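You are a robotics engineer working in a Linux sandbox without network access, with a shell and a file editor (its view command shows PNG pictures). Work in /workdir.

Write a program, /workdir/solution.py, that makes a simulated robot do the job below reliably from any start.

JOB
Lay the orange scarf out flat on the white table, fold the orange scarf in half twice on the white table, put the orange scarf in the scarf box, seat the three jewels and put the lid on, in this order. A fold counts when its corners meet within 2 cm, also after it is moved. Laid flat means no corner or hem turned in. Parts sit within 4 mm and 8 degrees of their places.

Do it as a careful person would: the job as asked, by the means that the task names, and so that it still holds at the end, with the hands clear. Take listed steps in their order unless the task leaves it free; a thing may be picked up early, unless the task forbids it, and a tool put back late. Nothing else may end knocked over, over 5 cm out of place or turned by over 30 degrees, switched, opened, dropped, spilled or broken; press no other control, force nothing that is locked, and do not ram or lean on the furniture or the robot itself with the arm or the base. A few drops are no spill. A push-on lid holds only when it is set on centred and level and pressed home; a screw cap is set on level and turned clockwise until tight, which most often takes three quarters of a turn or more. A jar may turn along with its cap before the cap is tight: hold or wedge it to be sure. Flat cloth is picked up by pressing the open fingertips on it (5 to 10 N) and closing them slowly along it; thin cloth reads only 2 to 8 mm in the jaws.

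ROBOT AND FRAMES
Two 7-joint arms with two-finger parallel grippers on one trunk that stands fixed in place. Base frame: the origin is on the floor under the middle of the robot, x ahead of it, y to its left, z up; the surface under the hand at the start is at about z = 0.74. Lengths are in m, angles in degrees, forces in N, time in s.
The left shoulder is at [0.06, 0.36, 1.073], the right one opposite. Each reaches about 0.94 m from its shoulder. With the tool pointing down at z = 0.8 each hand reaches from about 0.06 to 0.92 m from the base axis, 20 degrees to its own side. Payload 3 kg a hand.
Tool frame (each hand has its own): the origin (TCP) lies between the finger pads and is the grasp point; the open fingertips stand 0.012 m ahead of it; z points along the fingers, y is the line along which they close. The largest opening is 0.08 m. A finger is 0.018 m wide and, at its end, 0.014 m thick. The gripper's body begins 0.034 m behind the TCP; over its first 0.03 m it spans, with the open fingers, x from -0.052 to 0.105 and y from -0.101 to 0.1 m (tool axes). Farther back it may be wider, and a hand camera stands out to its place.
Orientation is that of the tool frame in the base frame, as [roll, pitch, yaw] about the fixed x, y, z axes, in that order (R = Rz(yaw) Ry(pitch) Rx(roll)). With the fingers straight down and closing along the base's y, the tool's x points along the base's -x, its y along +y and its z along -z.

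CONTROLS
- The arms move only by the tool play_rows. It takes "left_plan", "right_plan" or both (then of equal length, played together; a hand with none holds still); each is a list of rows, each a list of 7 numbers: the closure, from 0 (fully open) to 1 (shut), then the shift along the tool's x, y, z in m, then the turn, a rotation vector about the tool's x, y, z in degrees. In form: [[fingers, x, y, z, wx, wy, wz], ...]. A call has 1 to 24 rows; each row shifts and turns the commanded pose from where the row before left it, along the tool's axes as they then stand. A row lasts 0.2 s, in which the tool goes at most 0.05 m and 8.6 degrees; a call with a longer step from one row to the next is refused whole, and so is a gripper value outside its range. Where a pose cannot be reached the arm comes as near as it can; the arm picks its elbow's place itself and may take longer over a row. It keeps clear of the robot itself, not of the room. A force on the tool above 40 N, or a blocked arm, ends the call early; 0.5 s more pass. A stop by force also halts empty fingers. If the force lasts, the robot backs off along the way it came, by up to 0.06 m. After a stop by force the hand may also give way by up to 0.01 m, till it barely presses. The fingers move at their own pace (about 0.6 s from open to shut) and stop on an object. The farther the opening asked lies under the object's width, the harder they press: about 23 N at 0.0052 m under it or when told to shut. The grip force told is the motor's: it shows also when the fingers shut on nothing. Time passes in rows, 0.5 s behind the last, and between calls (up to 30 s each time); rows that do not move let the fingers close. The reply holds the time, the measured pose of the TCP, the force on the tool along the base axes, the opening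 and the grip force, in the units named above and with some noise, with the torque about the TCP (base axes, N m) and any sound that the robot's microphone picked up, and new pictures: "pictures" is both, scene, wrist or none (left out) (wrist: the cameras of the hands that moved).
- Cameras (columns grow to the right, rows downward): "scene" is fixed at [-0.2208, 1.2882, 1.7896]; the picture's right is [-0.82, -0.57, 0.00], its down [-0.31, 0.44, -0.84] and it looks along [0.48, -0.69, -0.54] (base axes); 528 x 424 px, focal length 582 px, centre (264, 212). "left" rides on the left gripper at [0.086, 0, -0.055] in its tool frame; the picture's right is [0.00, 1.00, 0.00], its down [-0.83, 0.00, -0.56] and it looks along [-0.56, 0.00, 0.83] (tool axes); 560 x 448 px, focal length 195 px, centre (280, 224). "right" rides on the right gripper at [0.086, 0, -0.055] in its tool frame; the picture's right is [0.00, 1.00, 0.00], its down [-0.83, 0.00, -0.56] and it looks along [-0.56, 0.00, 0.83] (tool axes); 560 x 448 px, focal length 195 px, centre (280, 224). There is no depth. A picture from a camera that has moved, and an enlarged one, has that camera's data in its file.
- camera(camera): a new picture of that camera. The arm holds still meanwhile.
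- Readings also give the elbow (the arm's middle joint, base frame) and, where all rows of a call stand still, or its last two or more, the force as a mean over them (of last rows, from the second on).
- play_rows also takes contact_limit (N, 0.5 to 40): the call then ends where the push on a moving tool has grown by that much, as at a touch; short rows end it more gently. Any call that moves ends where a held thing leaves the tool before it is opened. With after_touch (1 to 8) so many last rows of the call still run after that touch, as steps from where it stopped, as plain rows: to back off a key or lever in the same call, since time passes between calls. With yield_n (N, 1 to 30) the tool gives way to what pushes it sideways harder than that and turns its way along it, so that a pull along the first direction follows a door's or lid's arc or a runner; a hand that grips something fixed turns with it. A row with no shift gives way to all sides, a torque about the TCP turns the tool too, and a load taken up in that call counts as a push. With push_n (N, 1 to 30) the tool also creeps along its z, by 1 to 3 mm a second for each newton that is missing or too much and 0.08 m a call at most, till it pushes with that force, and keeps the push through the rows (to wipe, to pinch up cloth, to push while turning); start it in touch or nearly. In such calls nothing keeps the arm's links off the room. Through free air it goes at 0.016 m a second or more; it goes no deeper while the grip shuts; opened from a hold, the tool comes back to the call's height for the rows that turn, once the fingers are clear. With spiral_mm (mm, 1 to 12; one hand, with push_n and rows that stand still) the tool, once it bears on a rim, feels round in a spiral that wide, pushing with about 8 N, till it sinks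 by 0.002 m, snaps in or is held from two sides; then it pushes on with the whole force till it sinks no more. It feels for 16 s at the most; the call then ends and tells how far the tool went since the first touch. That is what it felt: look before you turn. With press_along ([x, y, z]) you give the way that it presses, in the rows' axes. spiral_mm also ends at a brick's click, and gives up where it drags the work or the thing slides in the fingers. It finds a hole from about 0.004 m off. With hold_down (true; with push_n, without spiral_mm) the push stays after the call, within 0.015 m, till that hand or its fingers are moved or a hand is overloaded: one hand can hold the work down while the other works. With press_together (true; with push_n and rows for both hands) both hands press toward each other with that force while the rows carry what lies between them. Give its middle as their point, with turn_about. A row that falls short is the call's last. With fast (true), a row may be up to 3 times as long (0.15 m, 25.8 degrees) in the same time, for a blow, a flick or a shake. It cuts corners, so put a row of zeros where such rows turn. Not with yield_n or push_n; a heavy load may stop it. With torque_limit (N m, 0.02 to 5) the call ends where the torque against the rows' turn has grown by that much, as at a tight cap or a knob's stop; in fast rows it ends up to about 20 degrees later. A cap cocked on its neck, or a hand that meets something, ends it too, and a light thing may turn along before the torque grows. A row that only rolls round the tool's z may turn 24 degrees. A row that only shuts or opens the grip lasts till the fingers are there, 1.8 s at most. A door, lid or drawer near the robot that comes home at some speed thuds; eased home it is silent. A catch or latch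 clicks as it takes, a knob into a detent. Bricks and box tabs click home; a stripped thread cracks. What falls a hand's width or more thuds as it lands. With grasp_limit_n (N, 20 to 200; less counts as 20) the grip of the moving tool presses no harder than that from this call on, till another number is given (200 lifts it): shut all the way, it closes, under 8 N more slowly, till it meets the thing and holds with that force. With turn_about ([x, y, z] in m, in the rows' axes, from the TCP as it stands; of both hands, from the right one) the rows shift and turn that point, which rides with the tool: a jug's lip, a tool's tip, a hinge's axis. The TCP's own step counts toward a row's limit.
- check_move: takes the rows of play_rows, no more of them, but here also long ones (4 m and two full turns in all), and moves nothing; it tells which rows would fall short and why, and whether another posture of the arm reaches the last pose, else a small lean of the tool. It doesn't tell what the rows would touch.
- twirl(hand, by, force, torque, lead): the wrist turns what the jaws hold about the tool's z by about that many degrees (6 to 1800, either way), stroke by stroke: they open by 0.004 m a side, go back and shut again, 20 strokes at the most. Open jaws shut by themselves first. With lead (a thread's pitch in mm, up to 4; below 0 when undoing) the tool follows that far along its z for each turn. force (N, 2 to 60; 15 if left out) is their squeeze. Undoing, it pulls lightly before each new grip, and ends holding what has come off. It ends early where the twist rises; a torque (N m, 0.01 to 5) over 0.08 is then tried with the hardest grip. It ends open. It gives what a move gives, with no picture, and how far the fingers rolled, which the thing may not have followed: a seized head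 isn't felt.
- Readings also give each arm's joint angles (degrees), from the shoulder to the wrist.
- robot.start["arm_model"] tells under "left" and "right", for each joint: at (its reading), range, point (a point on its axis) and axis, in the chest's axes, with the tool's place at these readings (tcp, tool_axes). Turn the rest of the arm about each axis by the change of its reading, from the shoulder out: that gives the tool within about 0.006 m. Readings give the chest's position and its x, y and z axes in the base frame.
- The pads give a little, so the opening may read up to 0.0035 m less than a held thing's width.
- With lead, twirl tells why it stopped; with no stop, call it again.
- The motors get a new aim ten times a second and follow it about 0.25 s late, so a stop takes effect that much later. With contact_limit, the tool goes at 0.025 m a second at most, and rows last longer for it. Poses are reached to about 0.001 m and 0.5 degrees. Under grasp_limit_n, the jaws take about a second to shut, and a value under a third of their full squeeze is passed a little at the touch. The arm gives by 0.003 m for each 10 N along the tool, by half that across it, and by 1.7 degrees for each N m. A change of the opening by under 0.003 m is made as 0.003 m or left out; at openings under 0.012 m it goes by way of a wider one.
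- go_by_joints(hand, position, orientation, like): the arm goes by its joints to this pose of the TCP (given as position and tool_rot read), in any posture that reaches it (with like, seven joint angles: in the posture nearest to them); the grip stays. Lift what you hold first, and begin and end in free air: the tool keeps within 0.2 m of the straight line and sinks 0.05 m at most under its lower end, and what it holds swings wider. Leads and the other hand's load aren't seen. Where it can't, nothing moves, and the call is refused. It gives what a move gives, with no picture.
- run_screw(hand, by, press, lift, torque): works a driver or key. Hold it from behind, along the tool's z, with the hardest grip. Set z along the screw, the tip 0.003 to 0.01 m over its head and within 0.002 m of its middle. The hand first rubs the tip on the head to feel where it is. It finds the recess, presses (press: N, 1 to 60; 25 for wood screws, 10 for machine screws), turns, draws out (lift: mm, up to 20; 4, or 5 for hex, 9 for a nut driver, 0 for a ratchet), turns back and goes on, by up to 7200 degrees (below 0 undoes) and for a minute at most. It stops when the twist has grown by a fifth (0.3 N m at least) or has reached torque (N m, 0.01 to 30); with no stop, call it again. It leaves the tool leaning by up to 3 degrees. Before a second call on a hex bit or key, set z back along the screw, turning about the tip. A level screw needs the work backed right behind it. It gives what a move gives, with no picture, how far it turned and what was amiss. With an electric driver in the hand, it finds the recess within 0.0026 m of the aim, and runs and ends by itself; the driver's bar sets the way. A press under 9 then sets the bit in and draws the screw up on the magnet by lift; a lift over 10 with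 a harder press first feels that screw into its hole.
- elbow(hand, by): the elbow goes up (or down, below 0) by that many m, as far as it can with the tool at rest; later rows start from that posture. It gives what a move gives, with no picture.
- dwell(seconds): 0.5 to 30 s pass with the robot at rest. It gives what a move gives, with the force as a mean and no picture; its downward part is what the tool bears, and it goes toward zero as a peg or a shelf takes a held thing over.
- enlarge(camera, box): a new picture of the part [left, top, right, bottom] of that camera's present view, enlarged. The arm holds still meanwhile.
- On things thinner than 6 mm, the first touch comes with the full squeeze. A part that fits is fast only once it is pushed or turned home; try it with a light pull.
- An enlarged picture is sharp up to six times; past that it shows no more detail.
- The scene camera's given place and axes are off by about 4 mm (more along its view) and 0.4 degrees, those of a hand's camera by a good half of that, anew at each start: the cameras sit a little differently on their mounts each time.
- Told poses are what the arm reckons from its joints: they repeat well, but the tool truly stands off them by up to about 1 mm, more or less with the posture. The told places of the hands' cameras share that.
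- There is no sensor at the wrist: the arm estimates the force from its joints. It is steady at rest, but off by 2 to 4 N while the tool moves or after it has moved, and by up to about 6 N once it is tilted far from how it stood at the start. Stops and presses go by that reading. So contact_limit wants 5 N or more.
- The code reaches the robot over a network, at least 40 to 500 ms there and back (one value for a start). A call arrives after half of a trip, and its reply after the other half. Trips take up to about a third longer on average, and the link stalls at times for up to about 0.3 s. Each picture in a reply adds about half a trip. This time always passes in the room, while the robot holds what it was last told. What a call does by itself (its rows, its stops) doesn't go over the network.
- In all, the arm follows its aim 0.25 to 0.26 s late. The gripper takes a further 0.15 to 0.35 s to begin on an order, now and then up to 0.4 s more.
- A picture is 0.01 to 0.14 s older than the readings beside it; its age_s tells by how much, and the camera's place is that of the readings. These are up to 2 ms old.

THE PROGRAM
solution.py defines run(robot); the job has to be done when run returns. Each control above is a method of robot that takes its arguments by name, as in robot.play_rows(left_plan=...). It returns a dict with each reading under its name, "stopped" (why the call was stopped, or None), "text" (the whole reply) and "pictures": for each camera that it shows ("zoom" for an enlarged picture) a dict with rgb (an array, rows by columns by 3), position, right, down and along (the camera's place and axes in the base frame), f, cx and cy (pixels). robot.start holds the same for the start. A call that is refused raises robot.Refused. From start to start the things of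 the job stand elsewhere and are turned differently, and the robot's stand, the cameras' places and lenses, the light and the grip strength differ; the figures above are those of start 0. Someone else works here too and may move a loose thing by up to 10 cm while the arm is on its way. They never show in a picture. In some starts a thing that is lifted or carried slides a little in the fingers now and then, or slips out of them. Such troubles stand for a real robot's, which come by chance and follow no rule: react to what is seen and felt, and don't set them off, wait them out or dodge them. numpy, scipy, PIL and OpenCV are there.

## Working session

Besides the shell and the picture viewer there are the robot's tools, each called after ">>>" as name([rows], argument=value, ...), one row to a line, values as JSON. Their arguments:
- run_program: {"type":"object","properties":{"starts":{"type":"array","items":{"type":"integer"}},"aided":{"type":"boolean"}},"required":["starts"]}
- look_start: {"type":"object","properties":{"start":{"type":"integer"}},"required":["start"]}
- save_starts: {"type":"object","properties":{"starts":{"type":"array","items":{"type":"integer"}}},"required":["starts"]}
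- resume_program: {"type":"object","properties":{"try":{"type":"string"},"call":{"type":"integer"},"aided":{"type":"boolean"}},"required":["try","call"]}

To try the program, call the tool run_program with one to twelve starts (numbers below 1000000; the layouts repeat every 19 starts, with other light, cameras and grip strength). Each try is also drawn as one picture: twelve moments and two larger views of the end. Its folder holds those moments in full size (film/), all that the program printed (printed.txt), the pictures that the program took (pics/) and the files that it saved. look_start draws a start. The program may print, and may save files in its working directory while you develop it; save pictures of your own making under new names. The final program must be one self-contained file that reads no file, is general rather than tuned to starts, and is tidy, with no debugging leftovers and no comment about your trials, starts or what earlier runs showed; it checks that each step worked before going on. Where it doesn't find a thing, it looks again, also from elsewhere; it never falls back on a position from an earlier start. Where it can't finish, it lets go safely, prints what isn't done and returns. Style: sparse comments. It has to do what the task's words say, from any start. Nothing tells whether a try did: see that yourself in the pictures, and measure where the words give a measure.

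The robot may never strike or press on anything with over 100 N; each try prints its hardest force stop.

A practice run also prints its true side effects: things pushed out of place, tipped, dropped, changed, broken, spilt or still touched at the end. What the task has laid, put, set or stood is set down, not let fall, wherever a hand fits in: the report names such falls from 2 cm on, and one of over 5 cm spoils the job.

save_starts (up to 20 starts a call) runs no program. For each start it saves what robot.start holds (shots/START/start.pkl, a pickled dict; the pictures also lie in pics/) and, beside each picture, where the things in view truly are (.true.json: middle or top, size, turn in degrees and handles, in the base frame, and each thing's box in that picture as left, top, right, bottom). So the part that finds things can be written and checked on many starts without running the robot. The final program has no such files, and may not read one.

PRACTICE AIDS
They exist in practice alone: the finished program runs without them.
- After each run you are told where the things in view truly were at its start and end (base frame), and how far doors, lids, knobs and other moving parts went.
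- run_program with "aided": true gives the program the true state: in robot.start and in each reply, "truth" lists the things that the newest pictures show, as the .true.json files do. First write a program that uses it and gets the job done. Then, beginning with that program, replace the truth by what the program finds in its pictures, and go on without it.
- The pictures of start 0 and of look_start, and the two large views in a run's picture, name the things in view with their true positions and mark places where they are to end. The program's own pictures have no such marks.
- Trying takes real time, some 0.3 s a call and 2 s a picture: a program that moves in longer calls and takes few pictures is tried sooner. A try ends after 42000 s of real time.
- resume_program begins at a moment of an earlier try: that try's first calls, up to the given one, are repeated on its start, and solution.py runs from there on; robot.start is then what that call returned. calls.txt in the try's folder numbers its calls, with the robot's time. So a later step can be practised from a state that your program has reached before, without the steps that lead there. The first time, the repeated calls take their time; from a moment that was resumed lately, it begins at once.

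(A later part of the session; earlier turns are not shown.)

```bash
cd /workdir; sed -n 1,270p src/d_scarf.py
```

```text
# ---------------------------------------------------------------- the scarf

class Scarf:
    """Spreads, folds and packs the scarf."""

    SQUARE_ON = {'left': -90, 'right': 90}
    OVERHANG, TAB = 0.02, 0.024

    def __init__(self, rig, bench):
        self.rig, self.bench = rig, bench
        self.packed, self.misses, self.passes = False, 0, 0
        self.yaws, self.lane = self.SQUARE_ON, 0.0

    def holds(self, hand):
        return 0.0006 < self.rig.width[hand] < 0.02 and self.rig.gap[hand] < 0.001

    def outline(self, hand, x, y, z):
        """The points of the table that the scarf covers, seen from above."""
        edge = self.bench.edge
        self.rig.travel(hand, (edge + x, y), z, 0)
        grid = Frame((edge + 0.253, y)).grid((0.5, 0.8), 0.001)
        points = grid[cloth_mask(self.rig.look(hand).sample(raised(grid, TABLE + 0.002)), 0.001)]
        if len(points) < 3000:
            raise Trouble('the scarf is not where it was')
        return points

    def watch(self, y=None):
        y = self.lane if y is None else y
        self.rig.park('right')
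        for _ in range(2):
            points = self.outline('left', 0.12, max(y, -0.2), 1.13)
            y, before = points[:, 1].mean(), y
            if abs(y - before) < 0.1:
                break
        sheet = Sheet(points)
        D.cloth('watch', round(sheet.area / SCARF ** 2, 3), 'sides', (sheet.sides * 1000).astype(int), 'miss', (np.array(list(sheet.missing.values())) * 1000).astype(int), round(sheet.frame.yaw))  #D
        return sheet

    def pinch(self, spots, gap=0.044, force=7, floor=TABLE):
        """Presses open fingers on the cloth, closes them along it and lifts it a little."""
        rig = self.rig

        def height(hand, gap):
            return floor + TIP + 0.001 + (gap / 2 + 0.014) * abs(np.sin(np.radians(spots[hand].get('roll', 0))))

        rig.play({hand: dict(spot, z=max(floor + 0.1, rig.pose[hand][2] - 0.2), gap=gap) for hand, spot in spots.items()},
                 {**{hand: dict(z=height(hand, gap) + 0.015) for hand in spots}, 'step': 0.035},
                 {**{hand: dict(z=height(hand, gap)) for hand in spots}, 'step': 0.006})
        rig.play({**{hand: {} for hand in spots}, 'rows': 5}, push_n=force)
        for _ in range(4):
            rig.gap.update({hand: min(rig.width[hand], gap) for hand in spots})
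            left = max(rig.gap[hand] for hand in spots)
            shut = {hand: dict(gap=0, z=rig.pose[hand][2] + height(hand, 0) - height(hand, left)) for hand in spots}
            if not rig.play({**shut, 'rows': max(1, int(left / 0.004))}, push_n=force):
                break
        rig.play({**{hand: dict(z=floor + TIP + 0.025) for hand in spots}, 'step': 0.012}, {'rows': 2}, grasp_limit_n=200)
        rig.look(next(iter(spots)), (140, 150, 420, 374)); D.cloth('pinched', {h: rig.width[h] for h in spots})  #D
        return all(self.holds(hand) and rig.width[hand] > 0.0011 for hand in spots)

    def drop(self, *hands, gap=0.056):
        self.rig.play({hand: dict(gap=gap) for hand in hands}, {'rows': 3}, grasp_limit_n=200)
        self.rig.play({hand: dict(z=max(0.86, self.rig.pose[hand][2])) for hand in hands})

    def haul(self, *legs):
        self.rig.play(*legs)
        if not all(self.holds(hand) for hand in HANDS if hand in legs[0]):
            raise Trouble('the scarf slipped from the fingers')

    def both(self, width, x, z, step=0.045):
        """A leg for the two hands side by side, x ahead of the table's edge."""
        return {'step': step, **{hand: within_reach(hand, (self.bench.edge + x, self.lane + SIDE[hand] * width / 2), z,
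                                                    self.yaws[hand]) for hand in HANDS}}

    def slanted(self, hand, x, y, z, tilt, splay=0, lean=0, shift=0):
        """The pose with the fingertips x ahead of the table's edge and z above it, tilted away from the robot.

        With a shift, the place is that of the lower fingertip, so far from the middle of the jaws.
        """
        pose = np.array([self.bench.edge + x, y, TABLE + z, self.SQUARE_ON[hand] + SIDE[hand] * splay, lean, SIDE[hand] * tilt])
        pose[:3] += tool_axes(pose) @ (0, SIDE[hand] * shift, -TIP)
        return dict(zip(Rig.KEYS, pose))

    def grip_overhang(self, places):
        """Scoops up the hem that hangs over the table's edge with the lower fingers and shuts the jaws on it.

        Close to its shoulder or to the other hand, a hand has to be splayed for that; tells by how much.
        """
        rig, edge, tilt = self.rig, self.bench.edge, 55
        close = 0 < np.ptp(list(places.values())) < 0.25
        splay = {hand: -14 if close else np.clip(200 * (SIDE[hand] * y - edge + 0.22), 0, 30) for hand, y in places.items()}
        clear = -0.035 if len(places) == 2 else -0.045

        def leg(x, z, gap, step):
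            return {'step': step, **{hand: dict(self.slanted(hand, x - abs(splay[hand]) / 7000, y, z, tilt, splay[hand], shift=gap / 2), gap=gap)
                                     for hand, y in places.items()}}

        wide = {hand: y + SIDE[hand] * 0.05 * close for hand, y in places.items()}
        rig.play({hand: dict(xy=(edge + 0.13, y), z=0.97, yaw=self.SQUARE_ON[hand], lean=0, roll=0) for hand, y in wide.items()})
        for hand, y in wide.items():
            rig.swing(hand, [45, 25, 0, 155, -130, 45, 90], **self.slanted(hand, 0.06, y, 0.2, tilt, splay[hand]))
        rig.play(leg(-0.02, 0.04, 0.07, 0.045))
        for x in (-0.005, -0.009):
            rig.play(leg(clear, 0, 0.07, 0.03), leg(clear, -0.04, 0.07, 0.03), {'rows': 1}, leg(x, -0.04, 0.07, 0.015), {'rows': 1})
            if not rig.play(leg(x, -0.022, 0.048, 0.005), leg(x - 0.004, -0.003, 0.024, 0.005), leg(x, 0, 0.014, 0.003), {'rows': 2},
                            contact_limit=20):
                break
        D.log('joints', [np.array(rig.joints[h]).astype(int).tolist() for h in places], [D.last.get(h + '_contact_force') for h in places])  #D
        rig.play(leg(x, 0.002, 0, 0.005), {'rows': 3})
        [self.rig.look(h, (140, 150, 420, 374)) for h in places]; D.cloth('scooped', dict(self.rig.width), np.array([self.tips(h) for h in places]))  #D
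        self.haul(leg(0.002, 0.03, 0, 0.01))
        return splay

    def tips(self, hand): return self.rig.pose[hand][:3] + TIP * self.rig.axes[hand][:, 2]  #D

    def slip_out(self, hands, way):
        """Opens the slanted hands and draws them from under the cloth, the way that they lean."""
        rig = self.rig
        rig.play({hand: dict(gap=0.02) for hand in hands}, {'rows': 3}, grasp_limit_n=200)
        rig.play({'step': 0.015, **{hand: dict(xy=rig.pose[hand][:2] + 0.04 * toward(way), z=rig.pose[hand][2] + 0.005) for hand in hands}},
                 {hand: dict(z=0.85) for hand in hands},
                 {hand: dict(x=max(rig.pose[hand][0], self.bench.edge + 0.12), y=rig.pose[hand][1] + SIDE[hand] * 0.03, z=0.96)
                  for hand in hands})

    def can_pinch(self, xy, yaw):
        """Whether the left hand gets down to a place past the box, the lid and the jewels."""
        bench, hand = self.bench, Frame(xy, yaw)
        knuckles = hand.at(np.array([[-0.02], [0.02]]), np.linspace(-0.08, 0.08, 9))
        return (reaches('left', xy) and max(bench.level(hand.at(0, b)) for b in (-0.05, 0, 0.05)) < LID_TOP
                and hand.at(0, np.array([-0.035, 0.035]))[:, 0].min() > bench.edge
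                and bench.finger_room(xy, yaw, 0.06, 'scarf') > 0.003 and np.abs(bench.box.distance(knuckles, BOX_SIZE)).min() > 0.011)

    def pick_up(self, sheet):
        """Lifts the scarf with the left hand by the sharpest tip of its outline, or else anywhere."""
        bench, points = self.bench, sheet.points
        tips = sorted(cv2.convexHull(points.astype(np.float32))[:, 0], key=lambda tip: sharpness(points, tip, 0.06))
        places = [(tip + 0.02 * inward(points, tip), nearest(heading(inward(points, tip)), -50, 180)) for tip in tips]
        places += [(xy, nearest(bench.box.yaw + turn, -60, 180))
                   for xy in sorted(points[::97], key=lambda xy: span(xy, points.mean(0))) for turn in (0, 90)]
        options = []
        for xy, yaw in places:
            if len(options) < 4 and all(span(xy, other['xy']) > 0.04 for other in options) and self.can_pinch(xy, yaw):
                options.append(dict(xy=xy, yaw=yaw))
        if not options:
            raise Trouble('no part of the scarf can be pinched')
        spot = options[self.misses % len(options)]
        D.log('tip', spot['xy'], spot['yaw'])  #D
        self.misses += 1
        if not self.pinch({'left': spot}, 0.06, floor=min(bench.level(spot['xy']), BOX_FLOOR)):
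            raise Trouble('the scarf was not pinched')
        if self.rig.width['left'] > 0.0055:
            raise Trouble('the pinch is too thick to be safe')
        x, y = spot['xy']
        self.haul({'left': dict(xy=(max(x, bench.edge + 0.15), max(y, -0.15)), z=0.95), 'step': 0.03},
                  {'left': dict(xy=(bench.edge + 0.15, np.clip(y, 0, 0.3)), z=1.28)})
        self.misses = 0

    def take_trailing_hem(self):
        """Draws the hanging scarf over the table's edge; the right hand takes a hem near the corner that comes last.

        Held beside its diagonal, the scarf then hangs with its two other corners well apart.
        """
        rig, edge = self.rig, self.bench.edge

        def leg(x, y, z, step, roll=0):
            pose = within_reach('left', (edge + x, self.lane + y), z, -50)
            return {'left': dict(pose, lean=pose['lean'] + roll * 0.75, roll=pose['roll'] - roll * 0.65), 'step': step}

        def trailing():
            points = self.outline('right', 0.12, self.lane - 0.12, 1.02)
            behind = points[(points - rig.pose['left'][:2]) @ toward(50) < 0]
            if len(behind) < 500:
                raise Trouble('the trailing scarf was not seen')
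            tip = behind[np.argmax(span(behind, rig.pose['left']))]
            D.cloth('trail', tip, heading(inward(points, tip)), sharpness(points, tip, 0.05))  #D
            return points, Frame(tip, heading(rig.pose['left'][:2] - tip))

        self.haul(leg(0.06, -0.05, 1.27, 0.048), {'rows': 2})
        self.haul(leg(-0.05, -0.08, 1.25, 0.04), leg(-0.05, -0.15, 1.02, 0.048), leg(0.33, 0.1, 0.94, 0.035), leg(0.36, 0.27, 0.85, 0.035, 18))
        points, tip = trailing()
        for height in (0.95, 1.03):
            if tip.xy[0] < edge + 0.015:
                self.haul(leg(0.4, 0.25, height, 0.035, 18), leg(0.4, 0.3, 0.85, 0.035, 18))
                points, tip = trailing()
        for along, inset in ((0.062, 0.013), (0.05, 0.018), (0.035, 0.022)):
            side = max((-1, 1), key=lambda side: min(flare(points, tip, side, radius) for radius in (along - 0.02, along + 0.02)))
            hem = Frame(tip.xy, tip.yaw + side * flare(points, tip, side, along))
            spot = within_reach('right', hem.at(along, -side * inset), TABLE + TIP, hem.yaw - side * 90)
            D.log('hem', side, hem.yaw, [[round(flare(points, tip, s, r)) for r in (0.025, 0.042, 0.062, 0.082)] for s in (-1, 1)], spot['xy'])  #D
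            if self.pinch({'right': spot}):
                return spot['yaw'] + 90 - tip.yaw
            self.drop('right')
            points, tip = trailing()
        raise Trouble('the trailing hem was not pinched')

    def stretch(self, least, most, z):
        """Draws the hands apart, no farther than the scarf allows, and tells how far apart they may be."""
        self.haul(self.both(least, 0.2, z), {'rows': 2})
        taut = self.rig.play(self.both(most, 0.2, z, 0.003), contact_limit=7)
        width = span(self.rig.pose['left'], self.rig.pose['right']) - (0.02 if taut else 0)
        D.log('taut', least, most, width, dict(self.rig.width))  #D
        self.rig.play(self.both(width, 0.2, z), contact_limit=40)
        return width

    def lay_triangle(self, right_yaw):
        """Lays the scarf down from the line between the hands, so that a corner points outward."""
        self.yaws = {'left': 0, 'right': right_yaw}
        apart = np.clip(1.1 * span(self.rig.pose['left'], self.rig.pose['right']), 0.24, 0.39)
        width = self.stretch(apart, 0.44, 1.1)
        self.haul(self.both(width, 0.38, 1.08), self.both(width, 0.3, 0.99, 0.03), self.both(width, 0.06, 0.78, 0.03))
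        self.drop('left', gap=0.04)

    def take_apex(self):
        """Pinches the corner at the triangle's tip with the left hand; tells how far it is from the right hand."""
        for lean, inset in ((12, 0.015), (8, 0.026), (15, 0.02)):
            points = self.outline('left', 0.17, self.lane + 0.1, 1.1)
            apex, held = points[np.argmax(points[:, 0])], self.rig.pose['right'][:2]
            hem = (heading(apex - held) + heading(-inward(points, apex)) + 50) / 2
            D.cloth('apex', apex, hem, span(apex, held), heading(inward(points, apex)), sharpness(points, apex, 0.05))  #D
            if span(apex, held) < 0.21:
                break
            spot = within_reach('left', Frame(apex, hem).at(-inset, inset - 0.003), TABLE + TIP, hem - 90, lean)
            if self.pinch({'left': spot}) and self.rig.width['left'] < 0.004:
                return span(apex, held)
            self.drop('left')
        raise Trouble('the second corner was not pinched')

    def open_out(self, sheet):
        """Gets the two ends of a hem of the crumpled scarf into the hands and draws it over the edge onto the table."""
        bench = self.bench
        self.pick_up(sheet)
        if len(bench.jewels) < len(POCKETS) or bench.in_the_way():
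            self.haul({'left': dict(xy=(bench.edge + 0.17, 0.45), z=1.36)})
            bench.clear_with_right()
        self.lay_triangle(self.take_trailing_hem())
        apart = self.take_apex()
        self.yaws = {'left': 0, 'right': 90}
        width = self.stretch(np.clip(apart - 0.05, 0.2, 0.26), 0.29, 1.14)
        self.haul(self.both(width, -0.03, 1.12), self.both(width, -0.03, 0.95),
                  self.both(width, 0.17, 0.79, 0.03), self.both(width, 0.355, 0.78, 0.03))
        self.drop(*HANDS)

    def over(self, hand, corner, back, aside, z, step):
        """A leg that takes the shut fingertips to a place inside a corner, given as a frame that points outward."""
        yaw = nearest(corner.yaw, easy_yaw(hand, corner.xy) + 55 * SIDE[hand], 180)
        return {hand: dict(xy=drawn_in(hand, corner.at(-back, aside)), z=z + TIP, yaw=yaw, lean=0, roll=0, gap=0.004), 'step': step}

    def wipe(self, hand, corner, z, starts=((0.06, 0),)):
        """Wipes the curl out of a corner from within, with fingertips that glide just above the cloth."""
        legs = []
        for back, aside in starts:
            end = 0.005 + abs(aside) / 10, -aside / 10
            legs += [self.over(hand, corner, back, aside, z + 0.035, 0.045), self.over(hand, corner, back, aside, z, 0.012),
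                     self.over(hand, corner, *end, z, 0.01), {'rows': 1}, self.over(hand, corner, *end, z + 0.035, 0.035)]
        self.rig.play(*legs)

    def smooth(self, sheet, keys):
        """Wipes these corners of the spread scarf with one hand while the other holds it down."""
        for pair in ((Sheet.NEAR_LEFT, Sheet.FAR_RIGHT), (Sheet.FAR_LEFT, Sheet.NEAR_RIGHT)):
            corners = {hand: sheet.pointing(key) for hand, key in zip(HANDS, pair)}
            hands = [hand for hand, key in zip(HANDS, pair) if key in keys]
            if not hands:
                continue
            above = {**self.over('left', corners['left'], 0.11, 0, 0.86, 0.048), **self.over('right', corners['right'], 0.11, 0, 0.86, 0.048)}
            self.rig.play(above)
            for hand in hands:
                other = OTHER[hand]
                self.rig.play(self.over(other, corners[other], 0.11, 0, TABLE + 0.015, 0.035), self.over(other, corners[other], 0.11, 0, TABLE, 0.005))
                self.wipe(hand, corners[hand], TABLE + 0.003, ((0.07, 0), (0.088, 0.068), (0.088, -0.068)))
```

```bash
cd /workdir; sed -n 270,520p src/d_scarf.py; cat src/e_exp.py; ls runs; cat dev/s.py
```

```text
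                self.wipe(hand, corners[hand], TABLE + 0.003, ((0.07, 0), (0.088, 0.068), (0.088, -0.068)))
                D.cloth('wiped', hand, D.last.get(other + '_contact_force'))  #D
                self.rig.go(other, z=TABLE + 0.05)
            self.rig.play(above)
        sheet = self.watch()
        D.cloth('smoothed', len(keys))  #D
        return sheet

    def slide(self, frames, spots, gap):
        """Presses on the scarf and slides it from the first frame through the others.

        Each hand's spot is its place and its yaw in those frames, and its lean.
        """
        rig = self.rig
        first, *stages = [{hand: dict(xy=frame.at(a, b), yaw=frame.yaw + yaw, lean=lean) for hand, (a, b, yaw, lean) in spots.items()}
                          for frame in frames]
        rig.play({hand: dict(first[hand], z=0.84, roll=0, gap=gap) for hand in spots},
                 {**{hand: dict(z=TABLE + TIP + 0.02) for hand in spots}, 'step': 0.035},
                 {**{hand: dict(z=TABLE + TIP + 0.004) for hand in spots}, 'step': 0.006})
        rig.play({**{hand: {} for hand in spots}, 'rows': 6}, push_n=8)
        rig.play(*[{**stage, 'step': 0.012} for stage in stages], {'rows': 1}, push_n=8)
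        rig.play({hand: dict(z=0.9) for hand in spots})
        sheet = self.watch()
        D.cloth('slid', frames[-1].xy)  #D
        return sheet

    def slide_to_edge(self, sheet):
        """Slides the spread scarf till its near hem hangs over the table's edge."""
        left, right = sheet.tip[Sheet.NEAR_LEFT], sheet.tip[Sheet.NEAR_RIGHT]
        hem = Frame((left + right) / 2, heading(left - right) - 90)
        spots = {hand: (0.048, SIDE[hand] * (span(left, right) / 2 - 0.035), self.SQUARE_ON[hand], 0) for hand in HANDS}
        return self.slide([hem, Frame((self.bench.edge - self.OVERHANG, self.lane))], spots, 0.004)

    def turn_to_edge(self, sheet):
        """Turns the halved scarf so that its hems lie on the left, and slides its end over the table's edge."""
        edge = self.bench.edge
        turned = Frame((edge + 0.18, self.lane - np.clip(self.lane, -0.02, 0.02)), 90)
        end = Frame((edge - self.OVERHANG + sheet.sides[::2].mean() / 2, self.lane - np.clip(self.lane, -0.11, 0.11)), 90)
        spots = {'left': (0, 0.12, -90, 15), 'right': (0, -0.12, 90, 0)}
        return self.slide(Frame(sheet.middle, sheet.frame.yaw).turning_to(turned) + [end], spots, OPEN)

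    def corners_to_edge(self, sheet):
        """Turns the folded scarf so that its four corners point at the robot, and slides them over the table's edge."""
        edge, diagonal = self.bench.edge, sheet.tip[Sheet.FAR_LEFT] - sheet.middle
        y = self.lane - np.clip(self.lane, -0.07, 0.07)
        frames = Frame(sheet.middle, heading(diagonal)).turning_to(Frame((edge + 0.135, y), 180))
        return self.slide(frames + [Frame((edge - 0.03 + np.linalg.norm(diagonal), y), 180)], {'left': (0.02, 0, -180, 0)}, OPEN)

    def near_corners(self, sheet, margin):
        """Where along the table's edge the hands have to grip the overhanging corners."""
        ys = sheet.points[sheet.points[:, 0] < self.bench.edge + 0.015, 1]
        if len(ys) < 500:
            raise Trouble('the scarf does not reach over the edge')
        return dict(zip(HANDS, np.percentile(ys, (99.8, 0.2)) + (-margin, margin)))

    def far_corner(self, hand, guess):
        """The far corner on a hand's side, as its camera sees it."""
        grid = Frame(guess).grid((0.16, 0.14), 0.001)
        view = self.rig.look(hand, around=raised(guess, TABLE), radius=0.09)
        points = grid[cloth_mask(view.sample(raised(grid, TABLE + 0.002)), 0.001)]
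        if len(points) < 500:
            raise Trouble('a far corner of the scarf was not seen')
        out = points @ (1, SIDE[hand])
        tip = points[out > out.max() - 0.003].mean(0)
        close = points[span(points, tip) < 0.03]
        square = np.array([np.percentile(close[:, 0], 99), SIDE[hand] * np.percentile(SIDE[hand] * close[:, 1], 99)])
        D.cloth('far', hand, tip, square)  #D
        return (tip + square) / 2

    def lay_again(self, sheet):
        """Lets the scarf hang from its near corners, held flat, and lays it down again toward the robot."""
        places = self.near_corners(self.slide_to_edge(sheet), 0.012)
        splay = self.grip_overhang(places)

        def leg(x, z, step=0.045):
            return {'step': step, **{hand: self.slanted(hand, x, y, z, 35, splay[hand]) for hand, y in places.items()}}

        far = min(0.48, 0.87 - self.bench.edge)
        self.haul(leg(0.07, 0.13), leg(0.22, 0.38), leg(far, 0.35), {'rows': 3})
        D.cloth('hung')  #D
        self.haul(leg(far - 0.08, 0.29, 0.03), leg(0.12, 0.05, 0.03), leg(0.05, 0.02, 0.02))
        self.slip_out(HANDS, 180)

    def lay_flat(self, sheet):
        """Works on the scarf till it lies flat in the work area."""
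        fresh = True
        for _ in range(8):
            if sheet.matches((SCARF, SCARF), 0.01 + 0.001 * min(self.passes, 5)):
                return sheet
            if sheet.has_near_hem(0.05 if fresh else 0.025):
                self.lay_again(sheet)
                self.passes, fresh = self.passes + 1, False
            else:
                self.open_out(sheet)
                fresh = True
            sheet = self.watch()
        raise Trouble('the scarf did not come to lie flat')

    def fold(self, sheet, margin):
        """Takes the overhanging near corners and lays them on the far ones."""
        rig, edge = self.rig, self.bench.edge
        places = self.near_corners(sheet, margin)
        splay = self.grip_overhang(places)
        start = {hand: np.array([0.44, y]) for hand, y in places.items()}

        def leg(spots, z, tilt, step=0.025, part=0):
            return {'step': step, **{hand: self.slanted(hand, x - edge, y, z, tilt, (1 - part) * splay[hand], -part * min(0.8 * splay[hand], 15))
                                     for hand, (x, y) in spots.items()}}

        def arc(part):
            middle, across = (far['left'] + far['right']) / 2, far['left'] - far['right']
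            half = span(*start.values()) / 2
            half += np.clip(np.linalg.norm(across) / 2 - margin - half, -0.003, 0.001)
            end = Frame(middle, heading(across) - 90)
            spots = {hand: start[hand] + part * (end.at(-self.TAB, SIDE[hand] * half) - start[hand]) for hand in HANDS}
            return leg(spots, 0.16 - 0.138 * part + 0.02 * np.sin(np.pi * part), 35 - 65 * part, 0.02, part)

        self.haul(leg(start, 0.12, 45), leg(start, 0.215, 40), leg(start, 0.16, 35), {'rows': 1})
        D.log('top', [np.array(rig.joints[h]).astype(int).tolist() for h in HANDS])  #D
        far = {hand: self.far_corner(hand, np.array([0.62, y])) for hand, y in places.items()}
        self.haul(arc(0.2), arc(0.4), arc(0.6), {'rows': 1})
        far = {hand: self.far_corner(hand, far[hand]) for hand in HANDS}
        self.haul(arc(0.8), arc(1.0), {'rows': 2})
        [self.rig.look(h, FULL) for h in HANDS]; D.cloth('placed', np.array([self.tips(h) for h in HANDS]), [np.array(rig.joints[h]).astype(int).tolist() for h in HANDS])  #D
        self.slip_out(HANDS, 0)

    def pack(self, sheet):
        """Lifts the folded scarf by its four overhanging corners and lays it down along a diagonal of the box."""
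        edge, box = self.bench.edge, self.bench.box
        y = np.mean(list(self.near_corners(sheet, 0).values()))
        self.grip_overhang({'left': y})
        inside = box.at(*INSIDE)
        way = nearest(box.yaw + 45, 180 + heading(inside - shoulder('left')), 90)

        def leg(ahead, z, step=0.02):
            x, y = inside + ahead * toward(way)
            return {'left': self.slanted('left', x - edge, y, z, 27, way - 180), 'step': step}

        D.log('way', way, inside, box.yaw)  #D
        self.haul({'left': self.slanted('left', 0.05, y, 0.14, 45), 'step': 0.025},
                  {'left': self.slanted('left', 0.13, y, 0.31, 30), 'step': 0.03}, leg(-0.13, 0.31, 0.035), {'rows': 4})
        self.rig.look('left', FULL); D.cloth('hung', np.array(self.rig.joints['left']).astype(int))  #D
        self.haul(leg(-0.125, 0.235), leg(-0.06, 0.175), leg(0.01, 0.11), leg(0.055, 0.07), leg(0.085, 0.052, 0.012), {'rows': 2})
        self.rig.look('left', FULL); D.cloth('in', self.tips('left'))  #D
        self.slip_out(['left'], way)

    def lies_in_box(self):
        """Whether the scarf lies wholly within the walls of the box and is still a square."""
        bench = self.bench
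        bench.box, view = bench.measure('left', bench.box, BOX_SIZE, BOX_TOP, nearest(bench.box.yaw, 0, 90))
        grid = bench.box.grid((0.4, 0.45), 0.001)
        points = grid[cloth_mask(view.sample(raised(grid, BOX_FLOOR + 0.008)), 0.001)]
        if len(points) < 3000:
            return False
        outside = Frame(bench.box.at(*INSIDE), bench.box.yaw).distance(points, INSIDE_SIZE) > 0.016
        sheet = Sheet(points)
        D.cloth('packed', len(points), outside.sum(), bench.box.local(points).min(0), bench.box.local(points).max(0), (sheet.sides * 1000).astype(int), (np.array(list(sheet.missing.values())) * 1000).astype(int))  #D
        return outside.sum() < 60 and sheet.matches((SCARF / 2, SCARF / 2), 0.04)

    def fold_and_pack(self):
        bench = self.bench
        bench.clear_with_left()
        self.lane = bench.work.xy[1]
        sheet = self.lay_flat(self.watch(bench.cloth[:, 1].mean() if len(bench.cloth) else None))
        for bring_to_edge, margin, size in ((self.slide_to_edge, 0.012, (SCARF / 2, SCARF)), (self.turn_to_edge, 0.015, (SCARF / 2, SCARF / 2))):
            self.fold(bring_to_edge(sheet), margin)
            sheet = self.watch()
            if not sheet.matches(size, 0.03):
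                raise Trouble('the fold is not true')
        self.pack(self.corners_to_edge(sheet))
        if not self.lies_in_box():
            raise Trouble('the scarf does not lie well in the box')
        self.packed = True
        bench.cloth = bench.cloth[:0]

    def let_go(self):
        """Lowers the scarf onto the work area if a hand has it."""
        rig, bench = self.rig, self.bench
        hands = [hand for hand in HANDS if self.holds(hand) and hand not in bench.held]
        if len(hands) == 2:
            rig.play({hand: dict(x=max(rig.pose[hand][0], bench.edge + 0.1), z=max(rig.pose[hand][2], 0.84)) for hand in hands},
                     contact_limit=40)
            rig.play({hands.pop(): dict(gap=0.03)}, {'rows': 3}, grasp_limit_n=200)
        for hand in hands:
            x, y, z = rig.pose[hand][:3]
            aloft = z > 0.79 or x < bench.edge + 0.03
            if aloft:
                rig.play({hand: dict(x=np.clip(x, bench.edge + 0.1, 0.6), z=max(z, 0.84))}, contact_limit=40)
            bench.let_go(OTHER[hand])
            rig.park(OTHER[hand])
            if aloft:
                yaw = rig.pose[hand][3]
                upright = {} if rig.twisted(hand) else dict(yaw=nearest(yaw, easy_yaw(hand, bench.work.xy), 180), lean=0, roll=0)
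                rig.play({hand: dict(z=max(z, 1.22 if upright else 1.0))},
                         {hand: dict(upright, xy=bench.work.at(-0.07, -0.05 * SIDE[hand]))},
                         {hand: dict(xy=bench.work.at(-0.05, 0.08 * SIDE[hand]), z=0.785 if upright else 0.82), 'step': 0.03})
            self.drop(hand, gap=0.03)


def let_go(bench, scarf):
    """Empties both hands as gently as it can."""
    for step in (scarf.let_go, lambda: bench.let_go('left'), lambda: bench.let_go('right'), lambda: bench.rig.park(*HANDS)):
        for _ in range(3):
            try:
                step()
                break
            except Trouble as trouble:
                print(f'While letting go: {trouble}.')


def run(robot):
    rig = Rig(robot)
    bench = Bench(rig)
    scarf = Scarf(rig, bench)
    for _ in range(14):
        try:
            bench.prepare()
            if not scarf.packed:
                scarf.fold_and_pack()
            for name in POCKETS:
                if name not in bench.seated:
                    bench.seat(name)
            bench.close_box()
            break
        except SystemExit: return  #D
        except Trouble as trouble:
            print(f'Trying again: {trouble}.')
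            D.trouble(trouble, rig)  #D
            let_go(bench, scarf)
    try:
        rig.park(*HANDS)
    except Trouble as trouble:
        print(f'While taking the hands away: {trouble}.')
    undone = ['folding and packing the scarf'] * (not scarf.packed)
    undone += [f'seating the {name}' for name in POCKETS if name not in bench.seated] + ['putting the lid on'] * (not bench.closed)
    print(f'Not done: {", ".join(undone)}.' if undone else 'Done.')
_run = run  #D
def run(robot):  #D
    try: _run(robot)  #D
    except SystemExit: pass  #D
    except Exception: import traceback; D.log('CRASH', traceback.format_exc())  #D


def setup(robot):
    import os
    D.n = int(os.getcwd().split('/')[-1].split('_')[0])
    rig = Rig(robot); bench = Bench(rig); f = f'/workdir/exp/state{D.start}.pkl'
    if os.path.exists(f):
        st = pickle.load(open(f, 'rb')); rig.mount, rig.white = st.pop('mount'), st.pop('white')
        for k, v in st.items(): setattr(bench, k, Frame(*v) if k in ('table', 'box', 'lid', 'work') else v)
    else:
        bench.prepare()
        pickle.dump(dict(mount=rig.mount, white=rig.white, edge=bench.edge, jewels=bench.jewels, **{k: (getattr(bench, k).xy, getattr(bench, k).yaw) for k in ('table', 'box', 'lid', 'work')}), open(f, 'wb'))
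    scarf = Scarf(rig, bench); scarf.lane = bench.work.xy[1]
    return rig, bench, scarf


def run(robot):
    try:
        rig, bench, scarf = setup(robot)
        experiment(rig, bench, scarf)
    except Trouble as t: D.trouble(t, rig)
    except Exception: import traceback; D.log('CRASH', traceback.format_exc())


def experiment(rig, bench, scarf):
    sheet = scarf.watch()
    # curl the near corners: pinch, carry inward, let go
    for hand, key, moves in (('right', Sheet.NEAR_RIGHT, (0.012, 0.012)),):
        for i, move in enumerate(moves):
            tip = sheet.tip[key]; along = inward(sheet.points, tip)
            way = heading(along) + (0, 45)[i]
            yaw = nearest(way - 90, easy_yaw(hand, tip) + 20 * SIDE[hand], 180)
            rig.park(OTHER[hand])
            if scarf.pinch({hand: dict(xy=tip + 0.024 * along, yaw=yaw, lean=0, roll=0)}):
                rig.play({hand: dict(xy=rig.pose[hand][:2] + move * along), 'step': 0.01}, {hand: dict(z=0.757), 'step': 0.01})
            scarf.drop(hand, gap=0.03)
            sheet = scarf.watch()
    D.cloth('exp curled')
    sheet = scarf.smooth(sheet, Sheet.CORNERS)
    sheet = scarf.smooth(sheet, [Sheet.NEAR_RIGHT])
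002_start1
003_start1
004_start0
004_start10
004_start17
004_start2
005_start10
006_start10
007_start10
008_start10
009_start10
010_start10
011_start10
012_start0
012_start1
012_start12
012_start13
012_start16
012_start18
012_start3
012_start4
012_start5
012_start6
012_start7
012_start9
013_start0
013_start1
013_start10
013_start102
013_start105
013_start11
013_start2
013_start3
013_start6
013_start7
013_start95
013_start99
014_start1
014_start104
014_start107
014_start11
014_start2
014_start22
014_start24
014_start25
014_start27
014_start4
014_start95
014_start98
015_start19
015_start20
015_start21
015_start23
015_start24
015_start26
015_start28
015_start29
015_start31
015_start34
015_start35
015_start36
016_start10
017_start10
018_start10
019_start10
020_start10
021_start10
022_start10
023_start10
024_start10
025_start10
026_start38
026_start39
026_start40
026_start41
026_start42
026_start44
026_start45
026_start46
026_start49
026_start51
026_start52
026_start55
027_start10
028_start10
029_start10
030_start10
031_start10
032_start57
032_start58
032_start59
032_start60
032_start61
032_start62
032_start63
032_start64
032_start65
032_start66
032_start67
032_start68
033_start0
033_start11
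033_start13
033_start14
033_start17
033_start5
033_start7
033_start8
034_start69
034_start70
034_start71
034_start72
034_start73
034_start74
034_start75
034_start76
034_start77
034_start78
034_start79
034_start80
035_start0
035_start11
035_start13
035_start14
035_start5
035_start7
035_start8
036_start0
036_start11
036_start13
036_start14
036_start16
036_start17
036_start5
036_start7
036_start8
037_start70
038_start70
039_start81
039_start82
039_start83
039_start84
039_start85
039_start86
039_start87
039_start88
039_start89
039_start90
039_start91
039_start92
040_start100
040_start101
040_start103
040_start106
040_start108
040_start109
040_start110
040_start87
040_start93
040_start94
040_start96
040_start97
041_start111
041_start112
041_start113
041_start114
041_start115
041_start116
041_start117
041_start118
041_start119
041_start122
041_start123
041_start126
042_start70
043_start70
044_start70
# s.py run starts(comma|all) regex [width] [maxtrouble]: compact log
import sys,re,glob
run,starts,pat=sys.argv[1:4]; W=int(sys.argv[4]) if len(sys.argv)>4 else 130; MT=int(sys.argv[5]) if len(sys.argv)>5 else 3
ds=sorted(glob.glob(f'/workdir/runs/{run}_start*'),key=lambda d:int(d.split('start')[-1]))
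for d in ds:
    k=d.split('start')[-1]
    if starts!='all' and k not in starts.split(','): continue
    print('==',k); n=0; last=None
    for l in open(d+'/log.txt'):
        l=l.strip(); n+='TROUBLE' in l
        if n>MT: print('...'); break
        if not re.search(pat,l): continue
        if 'K' not in pat[-1:]: l=re.sub(r' T \[\[.*\]\] ',' ',l)
        l=re.sub(r'(?<![0-9])0\.(\d)',r'.\1',l).replace(', ',',').replace("'",'').replace('"','')
        for a,b in (('out of reach,approached as far as the arm can','OOR'),(' (1 is at the shoulder)',''),('; the commanded pose is now the measured one',''),('   TEXT ',''),('run,fold_and_pack,',''),(' (the readings are from after the stop)',''),('the force on the tool passed its limit at','force'),('left','L'),('right','R')): l=l.replace(a,b)
        key=re.sub(r'[\d.]','',l)[:22]
        if 'OOR' in l and key==last: continue
        last=key; print(l[:W])
```

```bash
cd /workdir; python3 dev/s.py 041 113,116,117,126 'watch|TROUBLE|packed|Done|CAP|pressed' 120 4
```

```text
== 113
107|6 watch .2 sides [217,126,247,99] miss [0,9,33,3] -8 .18 d [82,92,105,110,151,168]
220|44 watch .993 sides [348,352,343,348] miss [8,6,7,8] 2 .96 d [332,342,344,350,470,497]
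239|47 watch .936 sides [349,328,344,328] miss [1,0,8,4] -1 .96 d [336,343,345,352,474,498]
281|54 watch .511 sides [359,172,348,179] miss [9,2,3,0] 0 .49 d [9,19,334,336,343,345]
304|59 watch .48 sides [179,335,172,327] miss [0,8,1,1] 0 .5 d [6,17,334,336,349,351]
346|67 watch .259 sides [175,179,180,173] miss [0,2,1,7] 3 .25 d [3,6,7,18,19,20]
361|71 watch .249 sides [169,179,184,176] miss [32,1,4,7] 44 .26 d [3,6,8,24,25,25]
400|81 packed 33335 0 [-.0885,-.1075] [.1015,.0845] [187,181,189,171] [0,18,0,3] .26 d [2,5,7,22,22,24]
430|83 pressed ring .0004 ([.589,.182,.768],-91.0,0) ([.566,.309,.763],158.0,0)
459|85 pressed round brooch -.0005 ([.526,.208,.77],-11.0,0) ([.566,.309,.763],158.0,0)
487|88 pressed square brooch .0001 ([.463,.234,.77],158.0,0) ([.565,.309,.763],158.0,0)
545|92 pressed lid -.0005 ([.565,.309,.789],158.0,0) ([.566,.309,.763],158.0,0)
Done.
== 116
68|4 watch .245 sides [210,158,259,93] miss [12,19,41,16] -1 .2 d [59,75,104,106,113,132]
225|56 watch .767 sides [308,228,337,382] miss [15,5,0,19] 10 .74 d [173,331,334,344,410,416]
329|86 watch .995 sides [353,356,340,345] miss [5,7,18,1] 1 .96 d [317,333,339,354,471,478]
346|89 watch .936 sides [353,328,346,325] miss [0,0,16,3] 0 .96 d [327,340,340,354,479,483]
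393|96 watch 1.023 sides [353,354,353,354] miss [1,2,12,3] 0 .97 d [338,345,345,354,486,491]
410|97 watch .951 sides [353,330,353,330] miss [0,0,12,3] 0 .99 d [338,344,345,354,486,490]
457|104 watch 1.025 sides [353,355,353,355] miss [1,2,10,2] 0 1.0 d [341,346,346,354,487,493]
473|106 watch .952 sides [354,329,351,329] miss [0,0,10,2] 0 .99 d [340,346,346,354,488,492]
519|112 watch .514 sides [358,175,355,175] miss [5,1,0,0] 0 .51 d [5,12,339,343,344,348]
547|115 watch .487 sides [175,332,177,339] miss [0,2,2,4] 0 .5 d [2,9,344,346,347,349]
592|121 watch .265 sides [182,177,177,181] miss [1,3,1,8] 3 .26 d [2,3,3,5,5,8]
608|123 watch .254 sides [177,174,186,182] miss [6,33,3,4] -43 .26 d [2,4,6,25,25,25]
646|131 packed 31731 0 [-.0975,-.1095] [.0855,.0715] [180,170,179,180] [9,4,0,2] .26 d [3,5,5,15,18,19]
673|133 pressed ring .0027 ([.564,.394,.768],-169.0,0) ([.689,.376,.763],49.0,0)
673|133 TROUBLE the ring is not seated [run,seat] {L: [.563,.395,.82,-40.6,-.4,.0],R: [.363,-.6,1.051,.2,.0,.2]} {L: .00
737|137 pressed ring .0002 ([.564,.395,.768],160.0,0) ([.689,.376,.763],49.0,0)
794|139 pressed round brooch -.0003 ([.607,.447,.77],-159.0,0) ([.689,.376,.763],49.0,0)
852|143 pressed square brooch .0 ([.653,.498,.77],49.0,0) ([.689,.376,.763],49.0,0)
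915|146 pressed lid -.0005 ([.69,.375,.789],-131.0,0) ([.69,.376,.763],49.0,0)
Done.
== 117
112|6 watch .212 sides [243,141,232,89] miss [0,8,21,25] -15 .2 d [67,81,111,129,139,172]
176|27 TROUBLE the second corner was not pinched [lay_flat,open_out,take_apex] {L: [.542,.099,1.1,.1,.0,.3],R: [.433,-.1
200|29 watch .359 sides [427,162,182,187] miss [17,5,4,1] -4 .35 d [33,128,143,258,291,350]
311|63 watch .498 sides [208,497,207,201] miss [0,16,6,2] -43 .5 d [20,293,306,336,348,467]
423|95 watch .477 sides [2313,2806,329,353] miss [19,2329,22,0] 3 .46 d [31,256,272,325,335,441]
532|119 watch .446 sides [528,232,211,180] miss [21,30,0,0] 45 .43 d [35,234,269,299,317,468]
640|139 watch .96 sides [358,355,318,353] miss [10,27,22,5] -1 .91 d [268,304,326,327,408,455]
656|141 watch .872 sides [353,297,342,321] miss [0,1,17,10] -5 .88 d [297,321,323,326,438,458]
702|145 watch .968 sides [346,363,349,322] miss [0,30,18,9] -4 .92 d [306,312,319,320,425,463]
717|147 watch .881 sides [349,303,346,319] miss [0,2,15,9] -3 .89 d [306,316,317,327,439,456]
748|150 CAP
== 126
105|5 watch .214 sides [291,99,184,129] miss [4,6,13,10] -30 .2 d [98,99,102,108,160,170]
239|45 watch .611 sides [170,258,384,338] miss [20,0,26,30] 2 .59 d [72,273,320,326,345,387]
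306|69 TROUBLE the second corner was not pinched [lay_flat,open_out,take_apex] {L: [.54,-.04,1.1,.1,.0,.0],R: [.431,-.32
333|73 watch .444 sides [477,259,176,185] miss [2,72,10,0] -4 .43 d [28,256,259,301,326,394]
431|97 watch .883 sides [358,300,299,365] miss [13,11,0,13] 6 .85 d [266,334,348,354,441,477]
451|100 watch .917 sides [343,326,345,323] miss [0,0,10,6] 0 .94 d [336,343,343,349,478,491]
493|105 watch 1.007 sides [347,352,351,352] miss [0,1,10,8] 0 .97 d [337,346,348,351,481,495]
511|107 watch .943 sides [349,329,350,329] miss [0,0,10,8] -1 .96 d [336,348,349,350,483,495]
558|112 watch .507 sides [357,172,348,179] miss [6,2,9,1] 2 .49 d [4,14,335,337,342,344]
583|116 watch .482 sides [176,332,176,332] miss [0,2,0,11] 1 .5 d [13,16,327,333,340,346]
630|120 watch .26 sides [176,176,176,180] miss [1,2,0,7] 10 .25 d [3,14,16,219,222,225]
646|122 watch .253 sides [178,181,174,177] miss [34,4,3,0] 45 .26 d [4,14,16,219,221,225]
687|127 packed 36254 507 [-.1015,-.1135] [.1045,.1045] [210,204,174,220] [33,6,24,11] .27 d [7,11,18,257,260,262]
687|127 TROUBLE the scarf does not lie well in the box [run,fold_and_pack] {L: [.686,.213,1.001,11.099,-.2,.2],R: [.361,
704|128 watch .326 sides [219,218,179,234] miss [36,7,10,14] 4 .27 d [7,11,18,257,260,262]
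807|150 CAP
```

```bash
cd /workdir; cat dev/mock.py; ls /tmp/w 2>/dev/null | head; ls runs/041_start113 runs/044_start70; ls shots | head -30
```

```text
"""Kinematic dry run: catches Python errors, refused rows and poses out of reach."""
import sys, json, glob, numpy as np
sys.path.insert(0,'/workdir')
import solution as S
from scipy.spatial.transform import Rotation as R
class Robot:
    class Refused(Exception): pass
    def __init__(s):
        s.p={'left':np.array([.53,.3,1.03]),'right':np.array([.59,-.27,1.05])}; s.R={h:R.from_euler('xyz',[180,0,180],degrees=True) for h in s.p}
        s.w={h:.08 for h in s.p}; s.t=0; s.thing=.002; s.start=s.reply(); s.worst={}
    def reply(s,stopped=None):
        r={'clock':s.t,'stopped':stopped,'text':''}
        for h in s.p: r.update({h+'_position':s.p[h].copy(),h+'_tool_rot':s.R[h].as_euler('xyz',degrees=True),h+'_grip_width':s.w[h],h+'_joint angles':[-S.SIDE[h]*S.heading(s.p[h][:2]-S.shoulder(h))]+[0]*6})
        return r
    def go_by_joints(s,hand,position,orientation,like):
        s.p[hand]=np.array(position); s.R[hand]=R.from_euler('xyz',orientation,degrees=True); return s.reply()
    def play_rows(s,**k):
        fr=[f for f in __import__('traceback').extract_stack() if 'solution' in f.filename]
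        names=[f.name for f in fr if f.name not in('send','play','go','haul','run','<module>')]
        n=max(len(k.get(h+'_plan',[])) for h in s.p); assert 1<=n<=24
        for i in range(n):
            for h in s.p:
                if h+'_plan' not in k: continue
                row=np.array(k[h+'_plan'][i]); assert np.linalg.norm(row[1:4])<=.05 and np.linalg.norm(row[4:])<=8.6,(names,row)
                s.p[h]=s.p[h]+s.R[h].apply(row[1:4]); s.R[h]=s.R[h]*R.from_rotvec(row[4:],degrees=True)
                s.w[h]=max((1-row[0])*.08, s.thing if row[0]>.99 else 0)
                f=s.R[h].as_matrix()[:,2]; w=s.p[h]-.21*f-np.array([.06,.36*S.SIDE[h],1.073]); L=np.hypot(w@f,np.linalg.norm(np.cross(w,f))-.088)
                if L>.712: s.worst[names[-1]+h[0]]=round(max(L,s.worst.get(names[-1]+h[0],0)),3)
            s.t+=.2
            if k.get('contact_limit') and names[-1]=='lower' and i==n-2: return s.reply('touch')
            if k.get('contact_limit') and names[-1]=='stretch' and i==n-4: return s.reply('touch')
        s.t+=1
        return s.reply()
for k in map(int,sys.argv[1:]):
    T={}
    for f in glob.glob(f'/workdir/shots/{k}/pics/*.true.json'):
        for x in json.load(open(f))['things']: T[x['name']]=x
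    ro=Robot(); rig=S.Rig(ro); b=S.Bench(rig); sc=S.Scarf(rig,b); S.D.start=k; F=S.Frame
    c=T['white table']['top']; b.table=F(c); b.edge=c[0]-.264
    b.box=F(T['scarf box']['centre'],T['scarf box']['yaw']); b.lid=F(T['scarf box lid']['centre'],T['scarf box lid']['yaw'])
    b.jewels={n:np.array(T[m]['centre'][:2]) for n,m in (('ring','scarf ring'),('round brooch',)*2,('square brooch',)*2)}
    rig.look=lambda *a,**k:type('V',(),{'sample':lambda s,p:np.zeros(p.shape)+(200,130,50)})(); b.survey=lambda *a:None; S.table_border=lambda *a:0
    b.choose_work_area(); y=b.work.xy[1]; e=b.edge
    S.fit_cuboid=lambda v,f,*a:f
    def close(hand,name,xy): rig.travel(hand,xy,.87,0); ro.thing=S.WIDTH[name]; return F(xy,10)
    b.close_look=close; b.lid_in_hand=lambda:(0,0)
    tl=S.Bench.take_lid
    def take_lid(hand): ro.thing=.025; tl(b,hand)
    b.take_lid=take_lid
    rect=lambda x,yy,sx,sy,a=0:F((x,yy),a).grid((sx,sy),.001).reshape(-1,2)
    tri=rect(e-.01,y,.35,.35,45); tri=tri[tri[:,0]>e+.0]
    near=rect(e+.21,y,.35,.35); near=near[(near-(e+.21,y))@(1,-1)<.25]
    on=lambda p:p[p[:,0]>e+.003]
    seq=[rect(.63,y,.13,.27,10),rect(e+.22,y,.4,.1,40),tri,near,on(rect(e+.155,y,.35,.35)),rect(e+.21,y,.35,.35),on(rect(e+.155,y,.35,.35)),rect(.54,y,.175,.35),on(rect(e+.155,0,.35,.175)),rect(.54,0,.175,.175),on(rect(e+.094,y*.4,.175,.175,45))]
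    def outline(hand,x,yy,z):
        rig.travel(hand,(e+x,yy),z,0,gap=.08); ro.thing=.002
        return seq.pop(0) if len(seq)>1 else seq[0]
    sc.watch=lambda yy=None:(rig.park('right'),S.Sheet(outline('left',.12,sc.lane,1.13)))[1]
    sc.far_corner=lambda h,g:np.array([.63,g[1]+.012*S.SIDE[h]])
    sc.outline=outline; sc.seen_corner=lambda h,g,d:np.array(g); sc.seen_near=lambda h,g,r=0:rect(*g,.06,.06)
    tc=S.Scarf.take_trailing_corner
    def trail(): ro.thing=.002; tc(sc)
    sc.take_trailing_corner=trail
    ph=S.Bench.press_home; b.press_home=lambda *a:ph(b,*a) or True
    lb=sc.lies_in_box; sc.lies_in_box=lambda:lb() or True
    try:
        sc.fold_and_pack(); t1=ro.t
        for n in S.POCKETS: b.seat(n)
        b.close_box(); print(k,'ok',round(e,3),round(y,3),round(t1),round(ro.t),ro.worst)
    except S.Trouble as t: print(k,'TROUBLE',t,[f.name for f in __import__('traceback').extract_tb(sys.exc_info()[2])],ro.worst)
log.txt
runs/041_start113:
calls.txt
film.png
log.txt
printed.txt
solution.py

runs/044_start70:
calls.txt
film.png
log.pkl
log.txt
printed.txt
solution.py
0
1
10
11
12
13
14
15
16
17
18
2
3
4
5
6
7
8
9
```

```bash
cd /workdir; python3 dev/s.py 041 111,114 'watch|slid|scooped|TROUBLE|K' 210 3 | cut -c1-215 | head -70
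```

```text
== 111
91|5 watch .231 sides [219,133,301,103] miss [0,11,40,36] -17 T [[.633,.096,.741],[.718,.047,.741],[.602,-.068,.767],[.615,.049,.759]] .21 d [53,98,104,117,165,168]
257|61 watch .995 sides [369,356,327,355] miss [17,3,12,7] 0 T [[.795,.051,.745],[.808,-.244,.743],[.459,-.258,.741],[.459,.095,.741]] .95 d [295,338,349,353,456,486]
279|64 watch .954 sides [351,335,350,330] miss [0,0,12,7] 1 T [[.75,.079,.741],[.751,-.257,.743],[.403,-.269,.732],[.401,.082,.732]] 1.0 d [336,348,349,351,487,491]
279|64 slid [.4023,-.0943] T [[.75,.079,.741],[.751,-.257,.743],[.403,-.269,.732],[.401,.082,.732]] 1.0 d [336,348,349,351,487,491]
300|67 scooped {L: .0017,R: .002} [[.418,.0674,.7446],[.417,-.2582,.7444]] T [[.749,.079,.741],[.748,-.259,.743],[.402,-.266,.754],[.401,.08,.756]] .98 d [338,346,346,348,485,489]
326|72 watch 1.034 sides [352,356,355,356] miss [1,0,12,5] 1 T [[.801,.083,.741],[.799,-.26,.743],[.449,-.27,.741],[.447,.086,.741]] 1.0 d [343,350,354,356,493,498]
342|74 watch 1.022 sides [353,357,355,347] miss [0,0,12,5] 1 T [[.769,.087,.741],[.773,-.257,.743],[.423,-.272,.741],[.415,.084,.74]] 1.0 d [344,350,354,356,494,498]
342|74 slid [.4023,-.0943] T [[.769,.087,.741],[.773,-.257,.743],[.423,-.272,.741],[.415,.084,.74]] 1.0 d [344,350,354,356,494,498]
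364|76 scooped {L: .0017,R: .0} [[.4181,.0705,.7447],[.4164,-.2606,.7418]] T [[.767,.088,.741],[.772,-.256,.743],[.422,-.272,.741],[.414,.083,.748]] 1.0 d [344,350,353,355,493,498]
366|77 TROUBLE the scarf slipped from the fingers [lay_flat,lay_again,grip_overhang,haul] {L: [.414,.072,.774,-90.3,.0,54.5],R: [.412,-.259,.776,78.441,-.173,-54.7]} {L: .0017,R: .0}
411|85 watch .387 sides [116,189,240,371] miss [9,2,0,29] 16 T [[.731,.02,.752],[.709,-.204,.743],[.417,-.07,.741],[.634,-.004,.741]] .38 d [100,213,225,226,321,326]
570|122 watch .506 sides [217,525,202,217] miss [0,26,10,4] -44 T [[.779,-.25,.772],[.775,.053,.74],[.446,.095,.747],[.79,.072,.741]] .5 d [24,304,323,331,344,480]
682|144 watch .437 sides [207,458,203,178] miss [1,29,4,0] -39 T [[.829,-.212,.758],[.8,.025,.74],[.464,.037,.744],[.792,.037,.741]] .42 d [14,239,252,328,336,442]
== 114
69|3 watch .254 sides [259,152,268,103] miss [13,25,23,20] -5 T [[.654,.109,.741],[.726,.046,.741],[.629,-.033,.773],[.673,.074,.767]] .25 d [47,65,95,115,129,147]
267|69 watch .859 sides [294,332,310,354] miss [8,6,0,0] 0 T [[.798,-.226,.745],[.787,.113,.741],[.468,.032,.753],[.473,-.226,.741]] .84 d [258,325,329,339,418,462]
378|97 watch .949 sides [342,333,338,355] miss [4,13,1,5] 8 T [[.778,.108,.741],[.43,.058,.747],[.514,-.28,.741],[.824,-.229,.741]] .92 d [314,340,348,351,469,487]
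402|100 watch .907 sides [335,319,344,328] miss [0,0,5,3] -3 T [[.756,.094,.741],[.404,.118,.744],[.403,-.227,.727],[.736,-.247,.741]] .94 d [333,341,345,352,477,493]
402|100 slid [.4018,-.0569] T [[.756,.094,.741],[.404,.118,.744],[.403,-.227,.727],[.736,-.247,.741]] .94 d [333,341,345,352,477,493]
425|101 scooped {L: .0018,R: .0018} [[.4165,.1046,.7419],[.4177,-.2158,.7436]] T [[.756,.094,.741],[.405,.119,.75],[.399,-.226,.756],[.736,-.247,.741]] .95 d [337,341,345,352,479,493]
451|105 watch 1.007 sides [345,350,352,352] miss [0,0,5,5] -3 T [[.812,.1,.741],[.458,.12,.742],[.447,-.23,.741],[.791,-.247,.741]] .98 d [344,347,350,354,492,495]
467|107 watch .936 sides [343,328,350,328] miss [0,0,6,5] -1 T [[.755,.11,.741],[.4,.118,.737],[.403,-.232,.731],[.746,-.237,.741]] .97 d [343,347,350,355,490,495]
467|107 slid [.4018,-.0569] T [[.755,.11,.741],[.4,.118,.737],[.403,-.232,.731],[.746,-.237,.741]] .97 d [343,347,350,355,490,495]
487|109 scooped {L: .0018,R: .0018} [[.4183,.1039,.7444],[.4179,-.2199,.7444]] T [[.754,.11,.741],[.403,.117,.755],[.402,-.231,.755],[.745,-.237,.741]] .97 d [343,347,348,351,490,492]
513|113 watch .502 sides [356,172,344,177] miss [9,4,0,0] -2 T [[.65,.109,.741],[.65,.109,.748],[.636,-.234,.752],[.639,-.236,.741]] .5 d [7,11,343,343,345,345]
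537|116 watch .476 sides [175,332,176,329] miss [0,7,13,0] -5 T [[.43,.119,.741],[.43,.119,.747],[.746,.086,.752],[.748,.089,.741]] .48 d [6,11,317,317,319,319]
537|116 slid [.577,.0] T [[.43,.119,.741],[.43,.119,.747],[.746,.086,.752],[.748,.089,.741]] .48 d [6,11,317,317,319,319]
560|117 scooped {L: .0,R: .0022} [[.4151,.1045,.7416],[.4172,-.0424,.7446]] T [[.427,.119,.741],[.426,.119,.747],[.747,.086,.752],[.749,.089,.741]] .48 d [6,11,321,322,323,324]
563|118 TROUBLE the scarf slipped from the fingers [fold,grip_overhang,haul] {L: [.412,.107,.777,-103.572,.523,54.999],R: [.411,-.047,.773,103.72,.344,-54.5]} {L: .0,R: .0022}
609|122 watch .231 sides [209,153,173,153] miss [13,19,0,5] 16 T [[.55,-.063,.745],[.56,-.048,.755],[.689,.066,.751],[.689,.07,.741]] .23 d [10,20,172,175,189,192]
731|144 watch .494 sides [346,180,346,172] miss [23,8,8,3] 4 T [[.636,-.231,.741],[.654,-.222,.766],[.632,.113,.753],[.636,.102,.741]] .47 d [16,32,325,333,335,344]
```

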